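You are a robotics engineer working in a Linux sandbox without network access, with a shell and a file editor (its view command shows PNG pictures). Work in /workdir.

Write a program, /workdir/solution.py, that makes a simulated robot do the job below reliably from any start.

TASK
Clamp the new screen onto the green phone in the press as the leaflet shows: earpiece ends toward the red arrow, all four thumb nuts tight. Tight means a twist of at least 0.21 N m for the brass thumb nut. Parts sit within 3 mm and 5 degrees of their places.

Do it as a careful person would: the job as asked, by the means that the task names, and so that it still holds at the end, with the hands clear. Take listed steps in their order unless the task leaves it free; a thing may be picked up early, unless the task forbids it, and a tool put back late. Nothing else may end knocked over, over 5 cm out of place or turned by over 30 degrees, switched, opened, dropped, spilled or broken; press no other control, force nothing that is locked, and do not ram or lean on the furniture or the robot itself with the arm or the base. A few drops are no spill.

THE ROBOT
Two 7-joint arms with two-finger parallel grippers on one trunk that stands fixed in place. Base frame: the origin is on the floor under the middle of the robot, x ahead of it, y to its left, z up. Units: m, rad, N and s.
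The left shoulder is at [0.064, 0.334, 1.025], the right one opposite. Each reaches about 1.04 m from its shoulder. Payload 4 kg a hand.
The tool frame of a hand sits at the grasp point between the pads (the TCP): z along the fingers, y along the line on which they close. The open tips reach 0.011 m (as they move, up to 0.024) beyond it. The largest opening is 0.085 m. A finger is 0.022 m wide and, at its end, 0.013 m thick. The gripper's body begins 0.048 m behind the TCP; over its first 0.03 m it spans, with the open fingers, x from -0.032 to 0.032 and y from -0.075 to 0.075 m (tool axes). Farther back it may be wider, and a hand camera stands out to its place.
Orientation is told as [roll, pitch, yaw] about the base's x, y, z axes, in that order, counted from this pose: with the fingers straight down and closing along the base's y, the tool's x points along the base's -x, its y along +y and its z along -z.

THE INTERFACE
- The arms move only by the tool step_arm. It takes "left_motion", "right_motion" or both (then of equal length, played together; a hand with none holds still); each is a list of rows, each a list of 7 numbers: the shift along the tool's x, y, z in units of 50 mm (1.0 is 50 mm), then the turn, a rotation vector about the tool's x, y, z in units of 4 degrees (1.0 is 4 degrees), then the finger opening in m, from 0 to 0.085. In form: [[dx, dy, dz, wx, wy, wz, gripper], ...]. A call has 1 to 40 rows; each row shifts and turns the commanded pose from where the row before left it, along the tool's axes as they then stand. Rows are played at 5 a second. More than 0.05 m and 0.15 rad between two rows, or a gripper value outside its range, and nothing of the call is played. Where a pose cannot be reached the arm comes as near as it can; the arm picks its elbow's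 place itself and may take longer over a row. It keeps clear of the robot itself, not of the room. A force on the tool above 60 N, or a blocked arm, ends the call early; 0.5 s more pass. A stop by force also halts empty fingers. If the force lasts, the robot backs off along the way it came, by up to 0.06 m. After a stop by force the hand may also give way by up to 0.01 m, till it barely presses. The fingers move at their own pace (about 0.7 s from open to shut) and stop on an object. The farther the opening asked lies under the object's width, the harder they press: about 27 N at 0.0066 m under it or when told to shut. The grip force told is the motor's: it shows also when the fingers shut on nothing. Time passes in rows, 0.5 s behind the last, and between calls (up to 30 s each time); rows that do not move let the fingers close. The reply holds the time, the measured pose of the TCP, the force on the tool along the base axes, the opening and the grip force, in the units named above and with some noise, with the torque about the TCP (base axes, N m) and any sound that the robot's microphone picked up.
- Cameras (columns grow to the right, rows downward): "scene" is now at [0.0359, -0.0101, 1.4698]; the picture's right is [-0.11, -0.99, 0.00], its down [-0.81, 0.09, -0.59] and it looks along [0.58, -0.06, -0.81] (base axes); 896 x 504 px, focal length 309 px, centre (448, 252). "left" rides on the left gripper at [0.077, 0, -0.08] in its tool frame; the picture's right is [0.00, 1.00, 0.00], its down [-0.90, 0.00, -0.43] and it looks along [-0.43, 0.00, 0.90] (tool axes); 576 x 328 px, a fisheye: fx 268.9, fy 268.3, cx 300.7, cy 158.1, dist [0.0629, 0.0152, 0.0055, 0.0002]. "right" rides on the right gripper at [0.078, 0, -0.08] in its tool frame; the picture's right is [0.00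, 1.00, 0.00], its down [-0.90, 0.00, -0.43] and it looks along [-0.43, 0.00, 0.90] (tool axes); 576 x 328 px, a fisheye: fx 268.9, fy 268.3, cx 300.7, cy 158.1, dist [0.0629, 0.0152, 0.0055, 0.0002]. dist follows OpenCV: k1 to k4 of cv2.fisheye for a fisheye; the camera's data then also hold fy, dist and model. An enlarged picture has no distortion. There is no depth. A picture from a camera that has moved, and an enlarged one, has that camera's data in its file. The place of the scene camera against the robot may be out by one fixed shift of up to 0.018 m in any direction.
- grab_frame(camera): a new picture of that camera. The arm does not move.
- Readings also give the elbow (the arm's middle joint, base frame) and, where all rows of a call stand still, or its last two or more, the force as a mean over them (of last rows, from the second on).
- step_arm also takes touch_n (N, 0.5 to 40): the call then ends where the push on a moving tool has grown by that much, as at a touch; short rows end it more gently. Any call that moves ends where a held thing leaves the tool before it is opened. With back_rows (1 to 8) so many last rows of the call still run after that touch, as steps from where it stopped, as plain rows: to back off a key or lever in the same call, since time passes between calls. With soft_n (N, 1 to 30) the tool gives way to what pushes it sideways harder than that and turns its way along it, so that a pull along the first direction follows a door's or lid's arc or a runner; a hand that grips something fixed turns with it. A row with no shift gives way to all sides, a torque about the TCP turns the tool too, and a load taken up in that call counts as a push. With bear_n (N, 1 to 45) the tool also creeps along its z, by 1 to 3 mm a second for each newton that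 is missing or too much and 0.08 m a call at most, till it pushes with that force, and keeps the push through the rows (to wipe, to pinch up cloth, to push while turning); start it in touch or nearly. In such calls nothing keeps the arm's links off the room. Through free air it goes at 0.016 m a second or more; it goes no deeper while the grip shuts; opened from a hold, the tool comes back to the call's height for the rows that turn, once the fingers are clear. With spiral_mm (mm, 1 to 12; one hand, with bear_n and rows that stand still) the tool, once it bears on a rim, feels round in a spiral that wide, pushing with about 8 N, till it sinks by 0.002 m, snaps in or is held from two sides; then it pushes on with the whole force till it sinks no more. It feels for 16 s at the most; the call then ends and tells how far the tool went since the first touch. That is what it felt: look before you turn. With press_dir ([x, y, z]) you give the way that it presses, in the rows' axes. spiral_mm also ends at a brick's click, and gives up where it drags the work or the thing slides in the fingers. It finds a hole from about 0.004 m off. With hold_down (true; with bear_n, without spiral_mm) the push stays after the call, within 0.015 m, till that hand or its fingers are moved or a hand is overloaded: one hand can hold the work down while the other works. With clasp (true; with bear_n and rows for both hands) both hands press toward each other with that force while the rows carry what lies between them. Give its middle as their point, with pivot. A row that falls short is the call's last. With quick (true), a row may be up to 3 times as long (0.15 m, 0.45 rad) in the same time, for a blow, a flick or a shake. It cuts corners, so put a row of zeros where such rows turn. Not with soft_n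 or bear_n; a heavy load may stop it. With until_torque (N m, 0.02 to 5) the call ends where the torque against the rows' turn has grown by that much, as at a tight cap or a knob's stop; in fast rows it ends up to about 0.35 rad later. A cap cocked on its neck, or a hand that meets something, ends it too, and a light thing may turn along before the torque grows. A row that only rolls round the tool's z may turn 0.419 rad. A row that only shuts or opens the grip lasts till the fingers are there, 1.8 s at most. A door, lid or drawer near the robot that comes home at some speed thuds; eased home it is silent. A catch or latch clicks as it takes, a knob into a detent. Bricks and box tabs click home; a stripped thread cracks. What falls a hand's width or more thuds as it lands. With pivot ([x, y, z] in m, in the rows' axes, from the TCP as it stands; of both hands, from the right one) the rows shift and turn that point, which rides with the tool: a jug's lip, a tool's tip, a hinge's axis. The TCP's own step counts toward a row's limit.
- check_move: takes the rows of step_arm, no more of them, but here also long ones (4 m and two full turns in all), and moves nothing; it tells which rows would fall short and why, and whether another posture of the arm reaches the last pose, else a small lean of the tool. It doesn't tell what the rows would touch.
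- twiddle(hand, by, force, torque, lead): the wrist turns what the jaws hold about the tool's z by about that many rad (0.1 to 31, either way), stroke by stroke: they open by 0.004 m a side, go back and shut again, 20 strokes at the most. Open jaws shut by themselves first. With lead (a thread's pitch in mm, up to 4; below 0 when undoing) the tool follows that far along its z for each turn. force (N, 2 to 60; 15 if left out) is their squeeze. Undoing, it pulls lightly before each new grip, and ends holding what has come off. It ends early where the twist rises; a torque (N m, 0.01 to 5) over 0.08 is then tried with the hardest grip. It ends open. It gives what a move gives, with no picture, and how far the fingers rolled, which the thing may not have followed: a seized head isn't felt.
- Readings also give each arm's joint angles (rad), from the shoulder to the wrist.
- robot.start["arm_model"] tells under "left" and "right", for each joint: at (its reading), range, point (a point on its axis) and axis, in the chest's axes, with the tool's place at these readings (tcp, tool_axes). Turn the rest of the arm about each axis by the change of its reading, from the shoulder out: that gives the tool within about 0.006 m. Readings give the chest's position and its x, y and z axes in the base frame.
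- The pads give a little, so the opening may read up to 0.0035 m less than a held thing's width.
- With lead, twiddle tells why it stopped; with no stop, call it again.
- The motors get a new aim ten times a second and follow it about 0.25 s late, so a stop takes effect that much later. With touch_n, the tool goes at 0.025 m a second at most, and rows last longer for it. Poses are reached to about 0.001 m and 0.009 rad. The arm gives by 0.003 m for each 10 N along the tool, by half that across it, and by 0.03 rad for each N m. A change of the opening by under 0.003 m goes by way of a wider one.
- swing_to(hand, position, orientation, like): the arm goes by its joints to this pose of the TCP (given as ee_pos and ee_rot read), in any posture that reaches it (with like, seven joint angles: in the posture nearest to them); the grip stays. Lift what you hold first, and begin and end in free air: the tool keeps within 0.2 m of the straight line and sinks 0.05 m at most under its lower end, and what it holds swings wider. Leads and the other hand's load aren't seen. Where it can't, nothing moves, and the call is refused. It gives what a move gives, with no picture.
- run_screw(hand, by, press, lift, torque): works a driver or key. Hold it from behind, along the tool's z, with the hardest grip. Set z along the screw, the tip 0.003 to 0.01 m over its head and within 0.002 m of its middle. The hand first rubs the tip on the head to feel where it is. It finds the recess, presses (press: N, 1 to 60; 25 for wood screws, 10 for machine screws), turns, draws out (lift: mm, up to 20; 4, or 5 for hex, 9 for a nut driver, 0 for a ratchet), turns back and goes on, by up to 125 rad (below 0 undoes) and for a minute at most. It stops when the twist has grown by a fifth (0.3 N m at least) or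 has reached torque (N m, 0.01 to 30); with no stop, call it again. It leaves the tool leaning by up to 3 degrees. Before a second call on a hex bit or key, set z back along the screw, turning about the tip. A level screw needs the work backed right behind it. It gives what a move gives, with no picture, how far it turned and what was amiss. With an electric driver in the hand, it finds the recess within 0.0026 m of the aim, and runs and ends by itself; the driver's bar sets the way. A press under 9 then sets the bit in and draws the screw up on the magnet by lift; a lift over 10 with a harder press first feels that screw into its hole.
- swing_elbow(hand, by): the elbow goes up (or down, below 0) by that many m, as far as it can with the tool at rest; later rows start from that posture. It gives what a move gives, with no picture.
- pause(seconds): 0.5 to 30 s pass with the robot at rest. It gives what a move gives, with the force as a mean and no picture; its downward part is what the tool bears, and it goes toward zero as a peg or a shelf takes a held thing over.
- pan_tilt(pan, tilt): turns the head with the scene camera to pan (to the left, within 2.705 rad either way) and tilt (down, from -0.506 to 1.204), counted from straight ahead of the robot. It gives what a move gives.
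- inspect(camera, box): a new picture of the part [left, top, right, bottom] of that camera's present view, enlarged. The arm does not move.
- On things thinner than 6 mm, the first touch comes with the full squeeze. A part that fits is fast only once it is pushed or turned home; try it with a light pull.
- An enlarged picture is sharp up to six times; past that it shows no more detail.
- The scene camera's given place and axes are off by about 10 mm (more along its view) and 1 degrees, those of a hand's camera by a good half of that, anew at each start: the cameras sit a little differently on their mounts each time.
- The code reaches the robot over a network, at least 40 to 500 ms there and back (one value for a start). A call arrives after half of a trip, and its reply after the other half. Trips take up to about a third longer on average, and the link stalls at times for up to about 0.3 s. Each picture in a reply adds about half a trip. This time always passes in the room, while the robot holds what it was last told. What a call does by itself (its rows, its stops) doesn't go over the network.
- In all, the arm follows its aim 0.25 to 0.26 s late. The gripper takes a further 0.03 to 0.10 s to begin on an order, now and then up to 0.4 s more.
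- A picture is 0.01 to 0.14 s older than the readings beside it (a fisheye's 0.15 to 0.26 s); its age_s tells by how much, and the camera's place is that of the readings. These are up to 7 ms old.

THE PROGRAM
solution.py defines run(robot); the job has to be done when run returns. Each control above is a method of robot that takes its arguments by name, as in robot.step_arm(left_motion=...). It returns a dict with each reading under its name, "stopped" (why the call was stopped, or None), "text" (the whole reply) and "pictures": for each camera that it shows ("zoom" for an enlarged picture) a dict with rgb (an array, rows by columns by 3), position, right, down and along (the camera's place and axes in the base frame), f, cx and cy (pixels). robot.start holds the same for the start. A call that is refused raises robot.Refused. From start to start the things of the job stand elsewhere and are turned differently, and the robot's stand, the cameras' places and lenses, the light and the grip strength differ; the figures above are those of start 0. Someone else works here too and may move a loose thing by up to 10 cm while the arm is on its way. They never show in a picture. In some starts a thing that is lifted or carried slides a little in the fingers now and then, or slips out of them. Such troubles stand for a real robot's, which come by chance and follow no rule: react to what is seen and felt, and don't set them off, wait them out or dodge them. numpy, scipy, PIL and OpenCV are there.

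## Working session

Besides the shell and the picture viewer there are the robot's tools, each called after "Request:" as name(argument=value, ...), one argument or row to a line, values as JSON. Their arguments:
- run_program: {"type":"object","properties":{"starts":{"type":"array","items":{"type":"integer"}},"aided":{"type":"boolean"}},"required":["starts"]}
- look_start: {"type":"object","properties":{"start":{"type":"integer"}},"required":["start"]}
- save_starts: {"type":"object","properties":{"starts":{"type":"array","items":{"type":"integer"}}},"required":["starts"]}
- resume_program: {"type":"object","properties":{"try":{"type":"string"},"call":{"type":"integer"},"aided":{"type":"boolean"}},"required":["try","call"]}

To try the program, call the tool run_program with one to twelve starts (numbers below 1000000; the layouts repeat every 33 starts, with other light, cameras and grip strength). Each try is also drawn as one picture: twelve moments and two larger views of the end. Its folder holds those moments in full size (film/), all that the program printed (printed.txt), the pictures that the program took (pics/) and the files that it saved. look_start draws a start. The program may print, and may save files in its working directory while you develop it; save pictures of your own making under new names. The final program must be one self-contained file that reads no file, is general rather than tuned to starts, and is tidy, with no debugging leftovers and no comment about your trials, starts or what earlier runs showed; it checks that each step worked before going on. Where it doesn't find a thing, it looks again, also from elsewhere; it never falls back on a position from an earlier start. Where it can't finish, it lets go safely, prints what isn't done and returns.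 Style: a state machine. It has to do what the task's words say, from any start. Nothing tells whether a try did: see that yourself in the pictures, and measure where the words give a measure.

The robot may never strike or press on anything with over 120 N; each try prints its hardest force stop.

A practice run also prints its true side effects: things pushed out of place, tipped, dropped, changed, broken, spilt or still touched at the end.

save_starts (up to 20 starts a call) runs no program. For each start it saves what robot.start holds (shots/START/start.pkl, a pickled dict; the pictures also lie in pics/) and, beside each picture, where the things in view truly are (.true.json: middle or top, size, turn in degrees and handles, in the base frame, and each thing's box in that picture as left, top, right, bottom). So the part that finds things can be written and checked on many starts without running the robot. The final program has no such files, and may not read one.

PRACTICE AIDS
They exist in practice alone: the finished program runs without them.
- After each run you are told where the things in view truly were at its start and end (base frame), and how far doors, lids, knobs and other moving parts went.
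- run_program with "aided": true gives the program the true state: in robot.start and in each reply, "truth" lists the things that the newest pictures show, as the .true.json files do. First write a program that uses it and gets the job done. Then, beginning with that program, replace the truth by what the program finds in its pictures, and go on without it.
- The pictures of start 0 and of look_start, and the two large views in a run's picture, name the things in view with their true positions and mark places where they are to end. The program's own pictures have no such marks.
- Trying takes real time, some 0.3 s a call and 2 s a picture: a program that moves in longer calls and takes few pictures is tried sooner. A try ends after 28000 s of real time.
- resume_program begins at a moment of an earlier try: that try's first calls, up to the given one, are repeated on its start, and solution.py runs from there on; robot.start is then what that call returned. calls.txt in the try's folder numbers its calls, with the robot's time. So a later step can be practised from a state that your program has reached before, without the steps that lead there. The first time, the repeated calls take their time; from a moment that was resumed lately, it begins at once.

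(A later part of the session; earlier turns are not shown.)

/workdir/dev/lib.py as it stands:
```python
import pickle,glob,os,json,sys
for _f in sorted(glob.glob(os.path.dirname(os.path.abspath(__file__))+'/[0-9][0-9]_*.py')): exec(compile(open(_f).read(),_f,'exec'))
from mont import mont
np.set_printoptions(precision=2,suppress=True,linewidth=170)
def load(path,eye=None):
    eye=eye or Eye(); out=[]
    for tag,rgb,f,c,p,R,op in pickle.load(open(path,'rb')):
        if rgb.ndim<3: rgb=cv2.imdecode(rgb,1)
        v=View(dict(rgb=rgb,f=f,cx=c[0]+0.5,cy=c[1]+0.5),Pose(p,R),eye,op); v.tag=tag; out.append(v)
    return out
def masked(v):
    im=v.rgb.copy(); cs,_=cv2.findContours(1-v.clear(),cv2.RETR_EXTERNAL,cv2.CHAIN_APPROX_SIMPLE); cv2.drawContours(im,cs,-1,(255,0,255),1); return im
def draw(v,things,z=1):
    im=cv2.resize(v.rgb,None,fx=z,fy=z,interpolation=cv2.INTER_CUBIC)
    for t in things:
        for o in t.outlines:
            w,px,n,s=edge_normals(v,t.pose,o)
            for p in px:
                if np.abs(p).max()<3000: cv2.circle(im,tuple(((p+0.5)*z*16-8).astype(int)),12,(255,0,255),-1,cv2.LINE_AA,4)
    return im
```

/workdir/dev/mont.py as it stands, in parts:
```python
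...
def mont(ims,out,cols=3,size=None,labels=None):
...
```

Request:
run_program(
  starts=[0,6,11,18,8,9,15,16],
  aided=true,
)

```text
start 0: the program ran to its end; ended at 696 s after 280 calls; force stops 0; side effects: none; picture: runs/026_start0/film.png
truly, at the start (base frame, m): orange rubber pad middle [0.515, 0.048, 0.753], turned -89.0 degrees; screenless green phone middle [0.465, -0.073, 0.755], turned -120.0 degrees; white-edged new screen middle [0.696, -0.161, 0.748], turned -180.0 degrees; orange rubber pad middle [0.701, 0.096, 0.75], turned 95.0 degrees; clear press plate middle [0.605, -0.386, 0.757], turned -99.0 degrees; brass thumb nut middle [0.755, -0.209, 0.747], turned 131.0 degrees; brass thumb nut middle [0.469, -0.42, 0.747], turned 179.0 degrees; brass thumb nut middle [0.468, -0.203, 0.747], turned 161.0 degrees; brass thumb nut middle [0.466, -0.346, 0.747], turned 31.0 degrees; flip phone middle [0.5, 0.245, 0.748], turned -86.0 degrees; travel charger middle [0.619, 0.244, 0.748], turned -96.0 degrees
truly, at the end (base frame, m): orange rubber pad middle [0.58, -0.165, 0.754], turned -90.0 degrees; screenless green phone middle [0.58, -0.165, 0.761], turned -90.0 degrees; white-edged new screen middle [0.61, -0.173, 0.77], turned -94.0 degrees; orange rubber pad middle [0.701, 0.096, 0.75], turned 95.0 degrees; clear press plate middle [0.605, -0.386, 0.757], turned -99.0 degrees; brass thumb nut middle [0.755, -0.209, 0.747], turned 131.0 degrees; brass thumb nut middle [0.469, -0.42, 0.747], turned 179.0 degrees; brass thumb nut middle [0.468, -0.203, 0.747], turned 161.0 degrees; brass thumb nut middle [0.466, -0.346, 0.747], turned 31.0 degrees; mailer right front ear middle [0.461, 0.43, 0.741], turned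 to -0.0 degrees (shut 90.0, open 0.0); flip phone middle [0.5, 0.245, 0.748], turned -86.0 degrees; mailer right inner wall middle [0.545, 0.359, 0.741], turned to 0.0 degrees (shut 90.0, open 0.0); mailer right wall top middle [0.545, 0.39, 0.741], turned to 0.0 degrees (shut 90.0, open 0.0); mailer right outer wall middle [0.545, 0.423, 0.741], turned to -0.0 degrees (shut 90.0, open 0.0); mailer front wall middle [0.46, 0.545, 0.741], turned to 0.0 degrees (shut 90.0, open 0.0); mailer middle [0.545, 0.545, 0.741], turned -90.0 degrees
truly, parts that move: mailer right front ear turns from 90 (shut) to 0 (open) degrees: -0 at the start, -0 to -0 on the way, -0 at the end; mailer right inner wall turns from 90 (shut) to 0 (open) degrees: 0 at the start, 0 to 0 on the way, 0 at the end; mailer right wall top turns from 90 (shut) to 0 (open) degrees: 0 at the start, 0 to 0 on the way, 0 at the end; mailer right outer wall turns from 90 (shut) to 0 (open) degrees: -0 at the start, -0 to -0 on the way, -0 at the end; mailer front wall turns from 90 (shut) to 0 (open) degrees: 0 at the start, 0 to 0 on the way, 0 at the end
@55 carry: stopped (right hand): the held thing left the tool; the commanded pose is now the measured one
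@63 choose: the phone is not in sight
@70 choose: the phone is not in sight
@77 choose: the phone is not in sight
@116 check: the screen is not where it should be
@141 carry: stopped (right hand): the held thing left the tool; the commanded pose is now the measured one
@158 take: the screen is not between the fingers
@167 choose: the screen is not in sight
@180 take: the screen is not between the fingers
@195 take: the screen is not between the fingers
@210 take: the screen is not between the fingers
@225 take: the screen is not between the fingers
@234 choose: the screen is not in sight
@248 take: the screen has left the fingers
@262 take: the screen is not between the fingers
@277 take: the screen is not between the fingers
@280 Not done: a screen is not in place, a pad is not in place, a plate is not in place, a nut is not in place, a n

start 6: the program ran to its end; ended at 503 s after 184 calls; force stops 0; side effects: none; picture: runs/026_start6/film.png
truly, at the start (base frame, m): orange rubber pad middle [0.568, -0.189, 0.754], turned -168.0 degrees; screenless green phone middle [0.493, -0.381, 0.744], turned -51.0 degrees; white-edged new screen middle [0.733, -0.122, 0.747], turned -172.0 degrees; orange rubber pad middle [0.602, 0.086, 0.748], turned 50.0 degrees; clear press plate middle [0.693, -0.402, 0.757], turned -4.0 degrees; brass thumb nut middle [0.439, -0.493, 0.747], turned 30.0 degrees; brass thumb nut middle [0.749, -0.285, 0.747], turned 13.0 degrees; brass thumb nut middle [0.443, -0.21, 0.747], turned -97.0 degrees; brass thumb nut middle [0.529, -0.484, 0.747], turned 93.0 degrees; flip phone middle [0.5, 0.195, 0.748], turned -86.0 degrees; travel charger middle [0.619, 0.194, 0.748], turned -96.0 degrees
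truly, at the end (base frame, m): orange rubber pad middle [0.58, -0.216, 0.754], turned -90.0 degrees; screenless green phone middle [0.579, -0.215, 0.761], turned -90.0 degrees; white-edged new screen middle [0.579, -0.215, 0.765], turned -90.0 degrees; orange rubber pad middle [0.58, -0.215, 0.769], turned 90.0 degrees; clear press plate middle [0.581, -0.214, 0.789], turned -90.0 degrees; brass thumb nut middle [0.439, -0.493, 0.747], turned 30.0 degrees; brass thumb nut middle [0.749, -0.285, 0.747], turned 13.0 degrees; brass thumb nut middle [0.443, -0.21, 0.747], turned -97.0 degrees; brass thumb nut middle [0.529, -0.484, 0.747], turned 93.0 degrees; mailer right front ear middle [0.461, 0.38, 0.741], turned to -0.0 degrees (shut 90.0, open 0.0); mailer front wall middle [0.46, 0.495, 0.741], turned to 0.0 degrees (shut 90.0, open 0.0); mailer right outer wall middle [0.545, 0.372, 0.741], turned to -0.0 degrees (shut 90.0, open 0.0); mailer right wall top middle [0.545, 0.34, 0.741], turned to 0.0 degrees (shut 90.0, open 0.0); mailer right inner wall middle [0.545, 0.308, 0.741], turned to 0.0 degrees (shut 90.0, open 0.0); flip phone middle [0.5, 0.195, 0.748], turned -86.0 degrees; mailer middle [0.545, 0.495, 0.741], turned -90.0 degrees
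truly, parts that move: mailer right front ear turns from 90 (shut) to 0 (open) degrees: -0 at the start, -0 to -0 on the way, -0 at the end; mailer front wall turns from 90 (shut) to 0 (open) degrees: 0 at the start, 0 to 0 on the way, 0 at the end; mailer right outer wall turns from 90 (shut) to 0 (open) degrees: -0 at the start, -0 to -0 on the way, -0 at the end; mailer right wall top turns from 90 (shut) to 0 (open) degrees: 0 at the start, 0 to 0 on the way, 0 at the end; mailer right inner wall turns from 90 (shut) to 0 (open) degrees: 0 at the start, 0 to 0 on the way, 0 at the end; mailer right back ear turns from 90 (shut) to 0 (open) degrees: 0 at the start, 0 to 0 on the way, 0 at the end
@71 take: the screen is not between the fingers
@184 Not done: a nut is not in place, a nut is not in place, a nut is not in place, a nut is not in place

start 11: the program ran to its end; ended at 539 s after 193 calls; force stops 0; side effects: none; picture: runs/026_start11/film.png
truly, at the start (base frame, m): orange rubber pad middle [0.454, 0.011, 0.75], turned -166.0 degrees; screenless green phone middle [0.579, 0.165, 0.744], turned 90.0 degrees; white-edged new screen middle [0.564, -0.059, 0.75], turned -90.0 degrees; orange rubber pad middle [0.64, 0.032, 0.752], turned -117.0 degrees; clear press plate middle [0.484, -0.335, 0.757], turned -1.0 degrees; brass thumb nut middle [0.698, -0.392, 0.747], turned 168.0 degrees; brass thumb nut middle [0.382, -0.245, 0.747], turned -73.0 degrees; brass thumb nut middle [0.614, -0.272, 0.747], turned -135.0 degrees; brass thumb nut middle [0.416, -0.194, 0.747], turned -119.0 degrees; travel charger middle [0.569, 0.244, 0.748], turned -96.0 degrees; flip phone middle [0.45, 0.245, 0.748], turned -86.0 degrees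; earphones middle [0.665, 0.245, 0.748], turned -87.0 degrees
truly, at the end (base frame, m): orange rubber pad middle [0.531, -0.165, 0.754], turned -90.0 degrees; screenless green phone middle [0.53, -0.165, 0.761], turned -90.0 degrees; white-edged new screen middle [0.53, -0.164, 0.765], turned -90.0 degrees; orange rubber pad middle [0.53, -0.164, 0.769], turned -90.0 degrees; clear press plate middle [0.53, -0.165, 0.789], turned -90.0 degrees; brass thumb nut middle [0.698, -0.392, 0.747], turned 168.0 degrees; brass thumb nut middle [0.382, -0.245, 0.747], turned -73.0 degrees; brass thumb nut middle [0.614, -0.272, 0.747], turned -135.0 degrees; brass thumb nut middle [0.416, -0.194, 0.747], turned -119.0 degrees; mailer right front ear middle [0.411, 0.43, 0.741], turned to -0.0 degrees (shut 90.0, open 0.0); flip phone middle [0.45, 0.245, 0.748], turned -86.0 degrees; mailer right inner wall middle [0.495, 0.359, 0.741], turned to 0.0 degrees (shut 90.0, open 0.0); mailer right wall top middle [0.495, 0.39, 0.741], turned to 0.0 degrees (shut 90.0, open 0.0); mailer right outer wall middle [0.495, 0.423, 0.741], turned to -0.0 degrees (shut 90.0, open 0.0); mailer front wall middle [0.41, 0.545, 0.741], turned to 0.0 degrees (shut 90.0, open 0.0); travel charger middle [0.569, 0.244, 0.748], turned -96.0 degrees
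truly, parts that move: mailer right front ear turns from 90 (shut) to 0 (open) degrees: -0 at the start, -0 to -0 on the way, -0 at the end; mailer right inner wall turns from 90 (shut) to 0 (open) degrees: 0 at the start, 0 to 0 on the way, 0 at the end; mailer right wall top turns from 90 (shut) to 0 (open) degrees: 0 at the start, 0 to 0 on the way, 0 at the end; mailer right outer wall turns from 90 (shut) to 0 (open) degrees: -0 at the start, -0 to -0 on the way, -0 at the end; mailer front wall turns from 90 (shut) to 0 (open) degrees: 0 at the start, 0 to 0 on the way, 0 at the end; mailer right back ear turns from 90 (shut) to 0 (open) degrees: 0 at the start, 0 to 0 on the way, 0 at the end
@76 approach: the screen is not where it should be
@108 approach: the screen is not where it should be
@193 Not done: a nut is not in place, a nut is not in place, a nut is not in place, a nut is not in place

start 18: the program ran to its end; ended at 559 s after 190 calls; force stops 0; side effects: none; picture: runs/026_start18/film.png
truly, at the start (base frame, m): orange rubber pad middle [0.56, -0.107, 0.745], turned -1.0 degrees; screenless green phone middle [0.499, -0.258, 0.744], turned 3.0 degrees; white-edged new screen middle [0.748, -0.199, 0.751], turned 2.0 degrees; orange rubber pad middle [0.791, -0.034, 0.745], turned 179.0 degrees; clear press plate middle [0.747, -0.478, 0.757], turned -12.0 degrees; brass thumb nut middle [0.61, -0.382, 0.747], turned -1.0 degrees; brass thumb nut middle [0.748, -0.31, 0.747], turned -58.0 degrees; brass thumb nut middle [0.53, -0.386, 0.747], turned 75.0 degrees; brass thumb nut middle [0.557, -0.436, 0.747], turned 6.0 degrees; flip phone middle [0.55, 0.145, 0.748], turned -86.0 degrees; travel charger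 middle [0.669, 0.144, 0.748], turned -96.0 degrees; earphones middle [0.765, 0.145, 0.748], turned -87.0 degrees; mailer right inner wall middle [0.595, 0.258, 0.741], turned to 0.0 degrees (shut 90.0, open 0.0)
truly, at the end (base frame, m): orange rubber pad middle [0.63, -0.265, 0.754], turned -90.0 degrees; screenless green phone middle [0.629, -0.265, 0.761], turned -90.0 degrees; white-edged new screen middle [0.631, -0.238, 0.767], turned -29.0 degrees; orange rubber pad middle [0.791, -0.034, 0.745], turned 179.0 degrees; clear press plate middle [0.747, -0.478, 0.757], turned -12.0 degrees; brass thumb nut middle [0.61, -0.382, 0.747], turned -1.0 degrees; brass thumb nut middle [0.748, -0.31, 0.747], turned -58.0 degrees; brass thumb nut middle [0.53, -0.386, 0.747], turned 75.0 degrees; brass thumb nut middle [0.557, -0.436, 0.747], turned 6.0 degrees; mailer right front ear middle [0.511, 0.33, 0.741], turned to -0.0 degrees (shut 90.0, open 0.0); mailer front wall middle [0.51, 0.445, 0.741], turned to 0.0 degrees (shut 90.0, open 0.0); mailer right outer wall middle [0.595, 0.322, 0.741], turned to -0.0 degrees (shut 90.0, open 0.0); mailer left front ear middle [0.511, 0.56, 0.741], turned to -0.0 degrees (shut 90.0, open 0.0); mailer right wall top middle [0.595, 0.29, 0.741], turned to 0.0 degrees (shut 90.0, open 0.0); mailer middle [0.595, 0.445, 0.741], turned -90.0 degrees; mailer right inner wall middle [0.595, 0.258, 0.741], turned to 0.0 degrees (shut 90.0, open 0.0)
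truly, parts that move: mailer right inner wall turns from 90 (shut) to 0 (open) degrees: 0 at the start, 0 to 0 on the way, 0 at the end; mailer right front ear turns from 90 (shut) to 0 (open) degrees: -0 at the start, -0 to -0 on the way, -0 at the end; mailer front wall turns from 90 (shut) to 0 (open) degrees: 0 at the start, 0 to 0 on the way, 0 at the end; mailer right outer wall turns from 90 (shut) to 0 (open) degrees: -0 at the start, -0 to -0 on the way, -0 at the end; mailer left front ear turns from 90 (shut) to 0 (open) degrees: -0 at the start, -0 to -0 on the way, -0 at the end; mailer right wall top turns from 90 (shut) to 0 (open) degrees: 0 at the start, 0 to 0 on the way, 0 at the end
@34 take: the pad did not come up
@100 lower: the screen has left the fingers
@118 carry: stopped (right hand): the held thing left the tool; the commanded pose is now the measured one
@126 choose: the screen is not in sight
@133 choose: the screen is not in sight
@140 choose: the screen is not in sight
@147 choose: the screen is not in sight
@154 choose: the screen is not in sight
@161 choose: the screen is not in sight
@168 choose: the screen is not in sight
@175 choose: the screen is not in sight
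@182 choose: the screen is not in sight
@189 choose: the screen is not in sight
@190 Not done: a screen is not in place, a pad is not in place, a plate is not in place, a nut is not in place, a n

start 8: the program ran to its end; ended at 336 s after 134 calls; force stops 0; side effects: none; picture: runs/026_start8/film.png
truly, at the start (base frame, m): orange rubber pad middle [0.483, 0.103, 0.749], turned 88.0 degrees; screenless green phone middle [0.715, -0.097, 0.752], turned -89.0 degrees; white-edged new screen middle [0.7, -0.006, 0.752], turned 100.0 degrees; orange rubber pad middle [0.687, 0.106, 0.75], turned -115.0 degrees; clear press plate middle [0.67, -0.333, 0.757], turned -119.0 degrees; brass thumb nut middle [0.518, -0.418, 0.747], turned 167.0 degrees; brass thumb nut middle [0.513, -0.324, 0.747], turned -76.0 degrees; brass thumb nut middle [0.467, -0.173, 0.747], turned -106.0 degrees; brass thumb nut middle [0.445, -0.393, 0.747], turned -87.0 degrees; flip phone middle [0.5, 0.245, 0.748], turned -86.0 degrees; travel charger middle [0.619, 0.244, 0.748], turned -96.0 degrees; earphones middle [0.715, 0.245, 0.748], turned -87.0 degrees; mailer right inner wall middle [0.545, 0.358, 0.741], turned to 0.0 degrees (shut 90.0, open 0.0); mailer right wall top middle [0.545, 0.39, 0.741], turned to 0.0 degrees (shut 90.0, open 0.0); mailer right outer wall middle [0.545, 0.422, 0.741], turned to -0.0 degrees (shut 90.0, open 0.0); mailer right front ear middle [0.461, 0.43, 0.741], turned to -0.0 degrees (shut 90.0, open 0.0)
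truly, at the end (base frame, m): orange rubber pad middle [0.58, -0.165, 0.754], turned 90.0 degrees; screenless green phone middle [0.58, -0.165, 0.761], turned -90.0 degrees; white-edged new screen middle [0.58, -0.165, 0.765], turned -90.0 degrees; orange rubber pad middle [0.58, -0.165, 0.769], turned 90.0 degrees; clear press plate middle [0.58, -0.164, 0.789], turned -90.0 degrees; brass thumb nut middle [0.518, -0.418, 0.747], turned 167.0 degrees; brass thumb nut middle [0.513, -0.324, 0.747], turned -76.0 degrees; brass thumb nut middle [0.467, -0.173, 0.747], turned -106.0 degrees; brass thumb nut middle [0.445, -0.393, 0.747], turned -87.0 degrees; mailer right front ear middle [0.461, 0.43, 0.741], turned to -0.0 degrees (shut 90.0, open 0.0); flip phone middle [0.5, 0.245, 0.748], turned -86.0 degrees; mailer right inner wall middle [0.545, 0.358, 0.741], turned to 0.0 degrees (shut 90.0, open 0.0); mailer right wall top middle [0.545, 0.39, 0.741], turned to 0.0 degrees (shut 90.0, open 0.0); mailer right outer wall middle [0.545, 0.422, 0.741], turned to -0.0 degrees (shut 90.0, open 0.0); mailer front wall middle [0.46, 0.545, 0.741], turned to 0.0 degrees (shut 90.0, open 0.0); mailer middle [0.545, 0.545, 0.741], turned -90.0 degrees
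truly, parts that move: mailer right inner wall turns from 90 (shut) to 0 (open) degrees: 0 at the start, 0 to 0 on the way, 0 at the end; mailer right wall top turns from 90 (shut) to 0 (open) degrees: 0 at the start, 0 to 0 on the way, 0 at the end; mailer right outer wall turns from 90 (shut) to 0 (open) degrees: -0 at the start, -0 to -0 on the way, -0 at the end; mailer right front ear turns from 90 (shut) to 0 (open) degrees: -0 at the start, -0 to -0 on the way, -0 at the end; mailer front wall turns from 90 (shut) to 0 (open) degrees: 0 at the start, 0 to 0 on the way, 0 at the end; mailer right back ear turns from 90 (shut) to 0 (open) degrees: 0 at the start, 0 to 0 on the way, 0 at the end
@132 Not done: a nut is not in place, a nut is not in place, a nut is not in place, a nut is not in place

start 9: the program ran to its end; ended at 349 s after 143 calls; force stops 0; side effects: none; picture: runs/026_start9/film.png
truly, at the start (base frame, m): orange rubber pad middle [0.477, 0.138, 0.748], turned -153.0 degrees; screenless green phone middle [0.458, -0.041, 0.754], turned 139.0 degrees; white-edged new screen middle [0.694, -0.048, 0.752], turned -134.0 degrees; orange rubber pad middle [0.648, 0.134, 0.745], turned -165.0 degrees; clear press plate middle [0.684, -0.403, 0.757], turned 166.0 degrees; brass thumb nut middle [0.62, -0.27, 0.747], turned -3.0 degrees; brass thumb nut middle [0.488, -0.393, 0.747], turned -180.0 degrees; brass thumb nut middle [0.498, -0.266, 0.747], turned 17.0 degrees; brass thumb nut middle [0.686, -0.27, 0.747], turned 95.0 degrees; flip phone middle [0.5, 0.245, 0.748], turned -86.0 degrees
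truly, at the end (base frame, m): orange rubber pad middle [0.58, -0.165, 0.769], turned -90.0 degrees; screenless green phone middle [0.58, -0.165, 0.761], turned -90.0 degrees; white-edged new screen middle [0.579, -0.165, 0.765], turned -90.0 degrees; orange rubber pad middle [0.581, -0.165, 0.754], turned -90.0 degrees; clear press plate middle [0.58, -0.165, 0.789], turned 90.0 degrees; brass thumb nut middle [0.62, -0.27, 0.747], turned -3.0 degrees; brass thumb nut middle [0.488, -0.393, 0.747], turned -180.0 degrees; brass thumb nut middle [0.498, -0.266, 0.747], turned 17.0 degrees; brass thumb nut middle [0.686, -0.27, 0.747], turned 95.0 degrees; mailer right front ear middle [0.461, 0.43, 0.741], turned to -0.0 degrees (shut 90.0, open 0.0); flip phone middle [0.5, 0.245, 0.748], turned -86.0 degrees; mailer right inner wall middle [0.545, 0.358, 0.741], turned to 0.0 degrees (shut 90.0, open 0.0); mailer right wall top middle [0.545, 0.39, 0.741], turned to 0.0 degrees (shut 90.0, open 0.0); mailer right outer wall middle [0.545, 0.422, 0.741], turned to -0.0 degrees (shut 90.0, open 0.0); mailer front wall middle [0.46, 0.545, 0.741], turned to 0.0 degrees (shut 90.0, open 0.0); mailer middle [0.545, 0.545, 0.741], turned -90.0 degrees
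truly, parts that move: mailer right front ear turns from 90 (shut) to 0 (open) degrees: -0 at the start, -0 to -0 on the way, -0 at the end; mailer right inner wall turns from 90 (shut) to 0 (open) degrees: 0 at the start, 0 to 0 on the way, 0 at the end; mailer right wall top turns from 90 (shut) to 0 (open) degrees: 0 at the start, 0 to 0 on the way, 0 at the end; mailer right outer wall turns from 90 (shut) to 0 (open) degrees: -0 at the start, -0 to -0 on the way, -0 at the end; mailer front wall turns from 90 (shut) to 0 (open) degrees: 0 at the start, 0 to 0 on the way, 0 at the end; mailer right back ear turns from 90 (shut) to 0 (open) degrees: 0 at the start, 0 to 0 on the way, 0 at the end
@143 Not done: a nut is not in place, a nut is not in place, a nut is not in place, a nut is not in place

start 15: the program ran to its end; ended at 280 s after 123 calls; force stops 0; side effects: none; picture: runs/026_start15/film.png
truly, at the start (base frame, m): orange rubber pad middle [0.468, 0.117, 0.75], turned -2.0 degrees; screenless green phone middle [0.458, -0.106, 0.752], turned -173.0 degrees; white-edged new screen middle [0.698, -0.095, 0.751], turned -170.0 degrees; orange rubber pad middle [0.698, 0.075, 0.753], turned -78.0 degrees; clear press plate middle [0.695, -0.326, 0.757], turned -93.0 degrees; brass thumb nut middle [0.706, -0.224, 0.747], turned -170.0 degrees; brass thumb nut middle [0.559, -0.429, 0.747], turned -38.0 degrees; brass thumb nut middle [0.539, -0.272, 0.747], turned 53.0 degrees; brass thumb nut middle [0.466, -0.236, 0.747], turned -25.0 degrees; flip phone middle [0.5, 0.245, 0.748], turned -86.0 degrees; travel charger middle [0.619, 0.244, 0.748], turned -96.0 degrees
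truly, at the end (base frame, m): orange rubber pad middle [0.581, -0.164, 0.769], turned -90.0 degrees; screenless green phone middle [0.58, -0.164, 0.761], turned -90.0 degrees; white-edged new screen middle [0.579, -0.164, 0.765], turned -90.0 degrees; orange rubber pad middle [0.58, -0.164, 0.754], turned -90.0 degrees; clear press plate middle [0.58, -0.164, 0.789], turned -90.0 degrees; brass thumb nut middle [0.706, -0.224, 0.747], turned -170.0 degrees; brass thumb nut middle [0.559, -0.429, 0.747], turned -38.0 degrees; brass thumb nut middle [0.539, -0.272, 0.747], turned 53.0 degrees; brass thumb nut middle [0.466, -0.236, 0.747], turned -25.0 degrees; mailer right front ear middle [0.461, 0.43, 0.741], turned to -0.0 degrees (shut 90.0, open 0.0); flip phone middle [0.5, 0.245, 0.748], turned -86.0 degrees; mailer right inner wall middle [0.545, 0.359, 0.741], turned to 0.0 degrees (shut 90.0, open 0.0); mailer right wall top middle [0.545, 0.39, 0.741], turned to 0.0 degrees (shut 90.0, open 0.0); mailer right outer wall middle [0.545, 0.423, 0.741], turned to -0.0 degrees (shut 90.0, open 0.0); mailer front wall middle [0.46, 0.545, 0.741], turned to 0.0 degrees (shut 90.0, open 0.0); mailer middle [0.545, 0.545, 0.741], turned -90.0 degrees
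truly, parts that move: mailer right front ear turns from 90 (shut) to 0 (open) degrees: -0 at the start, -0 to -0 on the way, -0 at the end; mailer right inner wall turns from 90 (shut) to 0 (open) degrees: 0 at the start, 0 to 0 on the way, 0 at the end; mailer right wall top turns from 90 (shut) to 0 (open) degrees: 0 at the start, 0 to 0 on the way, 0 at the end; mailer right outer wall turns from 90 (shut) to 0 (open) degrees: -0 at the start, -0 to -0 on the way, -0 at the end; mailer front wall turns from 90 (shut) to 0 (open) degrees: 0 at the start, 0 to 0 on the way, 0 at the end; mailer right back ear turns from 90 (shut) to 0 (open) degrees: 0 at the start, 0 to 0 on the way, 0 at the end
@123 Not done: a nut is not in place, a nut is not in place, a nut is not in place, a nut is not in place

start 16: the program ran to its end; ended at 378 s after 149 calls; force stops 0; side effects: none; picture: runs/026_start16/film.png
truly, at the start (base frame, m): orange rubber pad middle [0.463, 0.138, 0.748], turned 172.0 degrees; screenless green phone middle [0.466, -0.064, 0.755], turned -122.0 degrees; white-edged new screen middle [0.661, -0.062, 0.751], turned 14.0 degrees; orange rubber pad middle [0.642, 0.096, 0.75], turned 21.0 degrees; clear press plate middle [0.689, -0.319, 0.757], turned 119.0 degrees; brass thumb nut middle [0.444, -0.261, 0.747], turned 113.0 degrees; brass thumb nut middle [0.492, -0.426, 0.747], turned 137.0 degrees; brass thumb nut middle [0.452, -0.318, 0.747], turned 68.0 degrees; brass thumb nut middle [0.75, -0.189, 0.747], turned -87.0 degrees; flip phone middle [0.5, 0.245, 0.748], turned -86.0 degrees; travel charger middle [0.619, 0.244, 0.748], turned -96.0 degrees; earphones middle [0.715, 0.245, 0.748], turned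 -87.0 degrees; mailer right inner wall middle [0.545, 0.358, 0.741], turned to 0.0 degrees (shut 90.0, open 0.0); mailer right wall top middle [0.545, 0.39, 0.741], turned to 0.0 degrees (shut 90.0, open 0.0)
truly, at the end (base frame, m): orange rubber pad middle [0.58, -0.166, 0.769], turned 90.0 degrees; screenless green phone middle [0.58, -0.165, 0.761], turned -90.0 degrees; white-edged new screen middle [0.58, -0.165, 0.765], turned -90.0 degrees; orange rubber pad middle [0.58, -0.165, 0.754], turned 90.0 degrees; clear press plate middle [0.581, -0.164, 0.789], turned 90.0 degrees; brass thumb nut middle [0.444, -0.261, 0.747], turned 113.0 degrees; brass thumb nut middle [0.492, -0.426, 0.747], turned 137.0 degrees; brass thumb nut middle [0.452, -0.318, 0.747], turned 68.0 degrees; brass thumb nut middle [0.75, -0.189, 0.747], turned -87.0 degrees; mailer right front ear middle [0.461, 0.43, 0.741], turned to -0.0 degrees (shut 90.0, open 0.0); flip phone middle [0.5, 0.245, 0.748], turned -86.0 degrees; mailer right inner wall middle [0.545, 0.358, 0.741], turned to 0.0 degrees (shut 90.0, open 0.0); mailer right wall top middle [0.545, 0.39, 0.741], turned to 0.0 degrees (shut 90.0, open 0.0); mailer right outer wall middle [0.545, 0.422, 0.741], turned to -0.0 degrees (shut 90.0, open 0.0); mailer front wall middle [0.46, 0.545, 0.741], turned to 0.0 degrees (shut 90.0, open 0.0); mailer middle [0.545, 0.545, 0.741], turned -90.0 degrees
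truly, parts that move: mailer right inner wall turns from 90 (shut) to 0 (open) degrees: 0 at the start, 0 to 0 on the way, 0 at the end; mailer right wall top turns from 90 (shut) to 0 (open) degrees: 0 at the start, 0 to 0 on the way, 0 at the end; mailer right front ear turns from 90 (shut) to 0 (open) degrees: -0 at the start, -0 to -0 on the way, -0 at the end; mailer right outer wall turns from 90 (shut) to 0 (open) degrees: -0 at the start, -0 to -0 on the way, -0 at the end; mailer front wall turns from 90 (shut) to 0 (open) degrees: 0 at the start, 0 to 0 on the way, 0 at the end; mailer right back ear turns from 90 (shut) to 0 (open) degrees: 0 at the start, 0 to 0 on the way, 0 at the end
@19 measure_up: the pictures of the press disagree
@149 Not done: a nut is not in place, a nut is not in place, a nut is not in place, a nut is not in place
```

```bash
cd /workdir/dev; for s in 0 18; do echo == $s; grep -v "sight_load\|survey" ../runs/026_start$s/log.txt | sed 's/  */ /g; s/\[ /[/g; s/ \]/]/g; s/the commanded pose.*//; s/goal/g/' | cut -c1-175 | head -75; done
```

```text
== 0
[27 87s] measure_up [579.87 -164.76 740.53] yaw 0.01 mount [-2.16 1.23 -13.05 -0.65 0.28 0.4] loose papaphscplnunununu
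[27 87s] choose pad carry r c0.0 y180 p0 r0.0 x0,0 z-0.2 o66 g [579.87 -164.76 752.53]
[30 103s] approach m1.00 [515.52 47.89 754.83] tilt 1.4 | true [515. 48. 753.] tilt 0 yaw -89.0 carry r c0.0 y180 p0 r0.0 x0,0 z-0.2 o66 g [579.87 -164.76 752.53]
[35 113s] take width 58.7 force 26
[46] check off [-0.42 -0.15 -0.17 -0.11 0.43 0.13] m0.94 [579.48 -164.91 754.86] tilt 0.4 | true [580. -165. 754.] tilt 0 yaw -90.0
[46 127s] choose phone carry r c0.0 y180 p0 r0.0 x0,0 z1.5 o66 g [579.87 -164.76 757.53]
[49 134s] approach m0.99 [464.87 -73.24 755.49] tilt 9.6 | true [465. -73. 755.] tilt 10 yaw -120.0 carry r c0.0 y180 p0 r0.0 x0,0 z1.5 o66 g [579.87 -164.76 757.53]
[54 144s] take width 59.0 force 23
 STOP swing_to stopped (right hand): the held thing left the tool; 
carry: stopped (right hand): the held thing left the tool; 
[63 158s] choose phone carry r c0.0 y180 p0 r0.0 x0,0 z1.5 o66 g [579.87 -164.76 757.53]
choose: the phone is not in sight
[70 178s] choose phone carry r c0.0 y180 p0 r0.0 x0,0 z1.5 o66 g [579.87 -164.76 757.53]
choose: the phone is not in sight
[77 196s] choose phone carry r c0.0 y180 p0 r0.0 x0,0 z1.5 o66 g [579.87 -164.76 757.53]
choose: the phone is not in sight
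[84 218s] choose phone carry r c0.0 y180 p0 r0.0 x0,0 z1.5 o66 g [579.87 -164.76 757.53]
[87 238s] approach m1.00 [477.85 -95.33 773.09] tilt 25.0 | true [478. -95. 771.] tilt 25 yaw -125.0 carry r c0.0 y180 p0 r0.0 x0,0 z1.5 o66 g [579.87 -164.76 757.53]
[92 248s] take width 58.7 force 23
[107] check off [-0.29 0.52 0.04 0.05 0.02 -0.02] m1.00 [579.58 -164.24 762.06] tilt 0.1 | true [580. -164. 761.] tilt 0 yaw -90.0
[107 268s] choose screen push r c0.0 y90 p-14 r-0.0 x-77,1 z-3.1 o4 g [695.09 -216.74 747.18]
[110 290s] approach m1.00 [695.9 -160.69 748.68] tilt 14.2 | true [696. -161. 748.] tilt 14 yaw -180.0 push r c0.0 y90 p-14 r-0.0 x-77,1 z-3.1 o4 g [695.49 -215.69 747.12]
[115 304s] slide 
[116] check off [124.5 -42.9 -20.78 -8.93 9.37 -89.61] m0.24 [704.4 -207.14 745.31] tilt 11.7 | true [703. -174. 741.] tilt 0 yaw 180.0
check: the screen is not where it should be
[123 322s] choose screen push r c0.0 y90 p-1 r-0.0 x-77,0 z-0.3 o4 g [702.21 -229.29 741.1]
[126 343s] approach m0.86 [702.94 -173.55 742.26] tilt 0.1 | true [703. -174. 741.] tilt 0 yaw 180.0 push r c0.0 y90 p0 r-0.1 x-77,0 z0.1 o4 g [702.61 -228.54 740.66]
[131 357s] slide 
[132] check off [122.66 -59.3 -23.66 0.02 0.02 -90.05] m0.92 [702.24 -223.53 742.47] tilt 0.0 | true [703. -223. 741.] tilt 0 yaw -180.0
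[132 357s] choose screen carry r c0.8 y180 p0 r0.0 x24,0 z-0.5 o63 g [579.58 -164.23 764.53]
[135 374s] approach m1.00 [702.39 -224.3 742.19] tilt 0.1 | true [703. -223. 741.] tilt 0 yaw -180.0 carry r c0.8 y180 p0 r0.0 x24,0 z-0.5 o63 g [579.58 -164.23 764.53]
[140 384s] take width 55.9 force 27
 STOP swing_to stopped (right hand): the held thing left the tool; 
carry: stopped (right hand): the held thing left the tool; 
[152 413s] choose screen carry r c0.0 y180 p0 r0.0 x0,0 z-0.5 o63 g [579.58 -164.23 764.53]
[155 428s] approach m1.00 [594.96 -183.91 781.09] tilt 12.9 | true [595. -184. 779.] tilt 13 yaw -112.0 carry r c0.0 y180 p0 r0.0 x0,0 z-0.5 o63 g [579.58 -164.23 764.53]
 STOP step_arm stopped in row 1 (right hand): the held thing left the tool; 
[158 433s] take width 44.9 force 0
take: the screen is not between the fingers
[167 446s] choose screen carry r c0.0 y180 p0 r0.0 x0,0 z-0.5 o63 g [579.58 -164.23 764.53]
choose: the screen is not in sight
[174 467s] choose screen carry r c0.0 y180 p0 r0.0 x0,0 z-0.5 o63 g [579.58 -164.23 764.53]
[177 480s] approach m1.00 [598.06 -179.52 781.56] tilt 12.2 | true [598. -179. 779.] tilt 13 yaw -109.0 carry r c0.0 y180 p0 r0.0 x0,0 z-0.5 o63 g [579.58 -164.23 764.53]
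 STOP step_arm stopped in row 1 (right hand): the held thing left the tool; 
[180 486s] take width 46.6 force 0
take: the screen is not between the fingers
[189 498s] choose screen carry r c0.0 y180 p0 r0.0 x0,0 z-0.5 o63 g [579.58 -164.23 764.53]
[192 511s] approach m1.00 [603.92 -177.9 772.39] tilt 4.5 | true [604. -178. 770.] tilt 5 yaw -96.0 carry r c0.0 y180 p0 r0.0 x0,0 z-0.5 o63 g [579.58 -164.23 764.53]
 STOP step_arm stopped in row 1 (right hand): the held thing left the tool; 
[195 517s] take width 44.6 force 0
take: the screen is not between the fingers
[204 531s] choose screen carry r c0.0 y180 p0 r0.0 x0,0 z-0.5 o63 g [579.58 -164.23 764.53]
[207 543s] approach m1.00 [604.98 -172.23 772.04] tilt 3.7 | true [605. -172. 769.] tilt 4 yaw -96.0 carry r c0.0 y180 p0 r0.0 x0,0 z-0.5 o63 g [579.58 -164.23 764.53]
[210 549s] take width 47.7 force 2
take: the screen is not between the fingers
[219 562s] choose screen carry r c0.0 y180 p0 r0.0 x0,0 z-0.5 o63 g [579.58 -164.23 764.53]
[222 574s] approach m1.00 [606.99 -170.83 772.13] tilt 3.8 | true [607. -171. 770.] tilt 4 yaw -98.0 carry r c0.1 y180 p0 r0.0 x-8,0 z-0.5 o63 g [579.58 -164.23 764.53]
 STOP step_arm stopped in row 1 (right hand): the held thing left the tool; 
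[225 580s] take width 44.7 force 0
take: the screen is not between the fingers
[234 594s] choose screen carry r c0.1 y180 p0 r0.0 x-8,0 z-0.5 o63 g [579.58 -164.23 764.53]
choose: the screen is not in sight
[241 609s] choose screen carry r c0.0 y180 p0 r0.0 x0,0 z-0.5 o63 g [579.58 -164.23 764.53]
[244 621s] approach m0.99 [606.78 -173.88 772.17] tilt 3.8 | true [607. -174. 770.] tilt 4 yaw -98.0 carry r c0.0 y180 p0 r0.0 x0,0 z-0.5 o63 g [579.58 -164.23 764.53]
 STOP step_arm stopped in row 1 (right hand): the held thing left the tool; 
[248 630s] take width 47.1 force 0
take: the screen has left the fingers
[256 641s] choose screen carry r c0.1 y180 p0 r0.0 x-8,0 z-0.5 o63 g [579.58 -164.23 764.53]
[259 652s] approach m1.00 [607.85 -171.89 772.08] tilt 3.7 | true [608. -172. 770.] tilt 4 yaw -98.0 carry r c0.1 y180 p0 r0.0 x-8,0 z-0.5 o63 g [579.58 -164.23 764.53]
 STOP step_arm stopped in row 1 (right hand): the held thing left the tool; 
[262 659s] take width 47.3 force 0
take: the screen is not between the fingers
[271 671s] choose screen carry r c0.0 y180 p0 r0.0 x0,0 z-0.5 o63 g [579.58 -164.23 764.53]
[274 683s] approach m1.00 [610.27 -177.85 772.27] tilt 4.1 | true [610. -178. 770.] tilt 4 yaw -90.0 carry r c0.0 y180 p0 r0.0 x0,0 z-0.5 o63 g [579.58 -164.23 764.53]
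[277 689s] take width 45.4 force 3
== 18
[27 96s] measure_up [629.69 -265.08 739.75] yaw -0.00 mount [-0.04 1.01 -9.55 -0.13 0.01 0.64] loose papaphscplnunununu
[27 96s] choose pad carry r c0.4 y180 p0 r0.0 x16,0 z-0.2 o66 g [629.69 -265.08 751.75]
[30 116s] approach m1.00 [559.76 -106.83 745.23] tilt 0.1 | true [560. -107. 745.] tilt 0 yaw -1.0 carry r c0.4 y180 p0 r0.0 x16,0 z-0.2 o66 g [629.69 -265.08 751.75]
 STOP step_arm stopped in row 12 (right hand): the held thing left the tool; 
[34 127s] take width 50.1 force 0
take: the pad did not come up
[43 145s] choose pad carry r c0.4 y180 p0 r0.0 x16,0 z-0.2 o66 g [629.69 -265.08 751.75]
[46 163s] approach m1.00 [560.67 -104.51 745.26] tilt 0.1 | true [561. -104. 745.] tilt 0 yaw -1.0 carry r c0.4 y180 p0 r0.0 x16,0 z-0.2 o66 g [629.69 -265.08 751.75]
[51 174s] take width 59.1 force 32
[62] check off [-1.16 0.37 -0.38 0.4 0.27 -0.18] m0.94 [628.54 -264.72 753.87] tilt 0.5 | true [630. -265. 754.] tilt 0 yaw -90.0
[62 195s] choose phone drag r c0.0 y-0 p0 r0.0 x0,-0 z9.3 o4 g [487.37 -247.74 739.85]
[65 205s] approach m1.00 [498.8 -258.57 744.43] tilt 0.4 | true [499. -258. 744.] tilt 0 yaw 3.0 drag r c0.0 y-0 p0 r0.0 x-0,0 z9.3 o4 g [487.73 -248.49 739.93]
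[69 219s] slide 
[70] check off [-139.9 16.58 -16.93 -0.39 -0.32 92.76] m1.00 [489.76 -248.5 744.32] tilt 0.4 | true [488. -248. 744.] tilt 0 yaw 3.0
[70 219s] choose phone carry r c1.9 y180 p0 r0.0 x16,0 z1.5 o66 g [629.69 -265.08 756.75]
[73 233s] approach m0.99 [487.72 -247.2 744.38] tilt 0.1 | true [488. -248. 744.] tilt 0 yaw 3.0 carry r c0.4 y180 p0 r0.0 x16,0 z1.5 o66 g [629.69 -265.08 756.75]
[78 244s] take width 58.8 force 32
[87] check off [-0.45 -0.42 -0.06 0.01 0.09 -0.05] m1.00 [629.25 -265.5 761.19] tilt 0.1 | true [629. -265. 761.] tilt 0 yaw -90.0
[87 263s] choose screen carry r c5.4 y-0 p0 r-13.0 x16,-2 z-6.8 o63 g [560.64 -131.09 750.63]
[90 273s] approach m1.00 [747.43 -198.59 751.19] tilt 13.9 | true [748. -199. 751.] tilt 14 yaw 2.0 carry r c1.8 y-0 p0 r-13.0 x16,-2 z-6.8 o63 g [560.64 -131.09 750.63]
[95 285s] take width 53.1 force 36
lower: the screen has left the fingers
[109 314s] choose screen carry r c0.2 y180 p0 r0.0 x0,0 z-0.5 o63 g [629.24 -265.5 763.75]
[112 333s] approach m1.00 [560.14 -125. 752.39] tilt 0.2 | true [561. -124. 752.] tilt 0 yaw 89.0 carry r c0.2 y180 p0 r0.0 x0,0 z-0.5 o63 g [629.24 -265.5 763.75]
[117 344s] take width 55.5 force 38
 STOP swing_to stopped (right hand): the held thing left the tool; 
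carry: stopped (right hand): the held thing left the tool; 
[126 367s] choose screen carry r c0.2 y180 p0 r0.0 x0,0 z-0.5 o63 g [629.24 -265.5 763.75]
choose: the screen is not in sight
[133 386s] choose screen carry r c0.2 y180 p0 r0.0 x0,0 z-0.5 o63 g [629.24 -265.5 763.75]
choose: the screen is not in sight
[140 407s] choose screen carry r c0.2 y180 p0 r0.0 x0,0 z-0.5 o63 g [629.24 -265.5 763.75]
choose: the screen is not in sight
[147 426s] choose screen carry r c0.2 y180 p0 r0.0 x0,0 z-0.5 o63 g [629.24 -265.5 763.75]
choose: the screen is not in sight
[154 447s] choose screen carry r c0.2 y180 p0 r0.0 x0,0 z-0.5 o63 g [629.24 -265.5 763.75]
choose: the screen is not in sight
[161 468s] choose screen carry r c0.2 y180 p0 r0.0 x0,0 z-0.5 o63 g [629.24 -265.5 763.75]
choose: the screen is not in sight
[168 491s] choose screen carry r c0.2 y180 p0 r0.0 x0,0 z-0.5 o63 g [629.24 -265.5 763.75]
choose: the screen is not in sight
[175 508s] choose screen carry r c0.2 y180 p0 r0.0 x0,0 z-0.5 o63 g [629.24 -265.5 763.75]
choose: the screen is not in sight
[182 529s] choose screen carry r c0.2 y180 p0 r0.0 x0,0 z-0.5 o63 g [629.24 -265.5 763.75]
choose: the screen is not in sight
[189 548s] choose screen carry r c0.2 y180 p0 r0.0 x0,0 z-0.5 o63 g [629.24 -265.5 763.75]
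choose: the screen is not in sight
Not done: a screen is not in place, a pad is not in place, a plate is not in place, a nut is not in place, a nut is not in place, a nut is not in place, a nut is not in place
```

```bash
cd /workdir/dev; cat > t_v.py <<'E'
from off import *
ims=[];lab=[]
for a in sys.argv[2:]:
    run,cs=a.split(':'); V=load('/workdir/runs/'+run+'/views.pkl')
    for c in cs.split(','):
        v=min(V,key=lambda v:abs(int(v.tag.split()[0])-int(c))); ims.append(v.rgb); lab.append(run+' '+v.tag)
mont(ims,'/tmp/v.png',2,int(sys.argv[1]),lab)
E
python3 t_v.py 640 026_start0:60,155,177,259 026_start18:124,109
```

```text
(no output)
```

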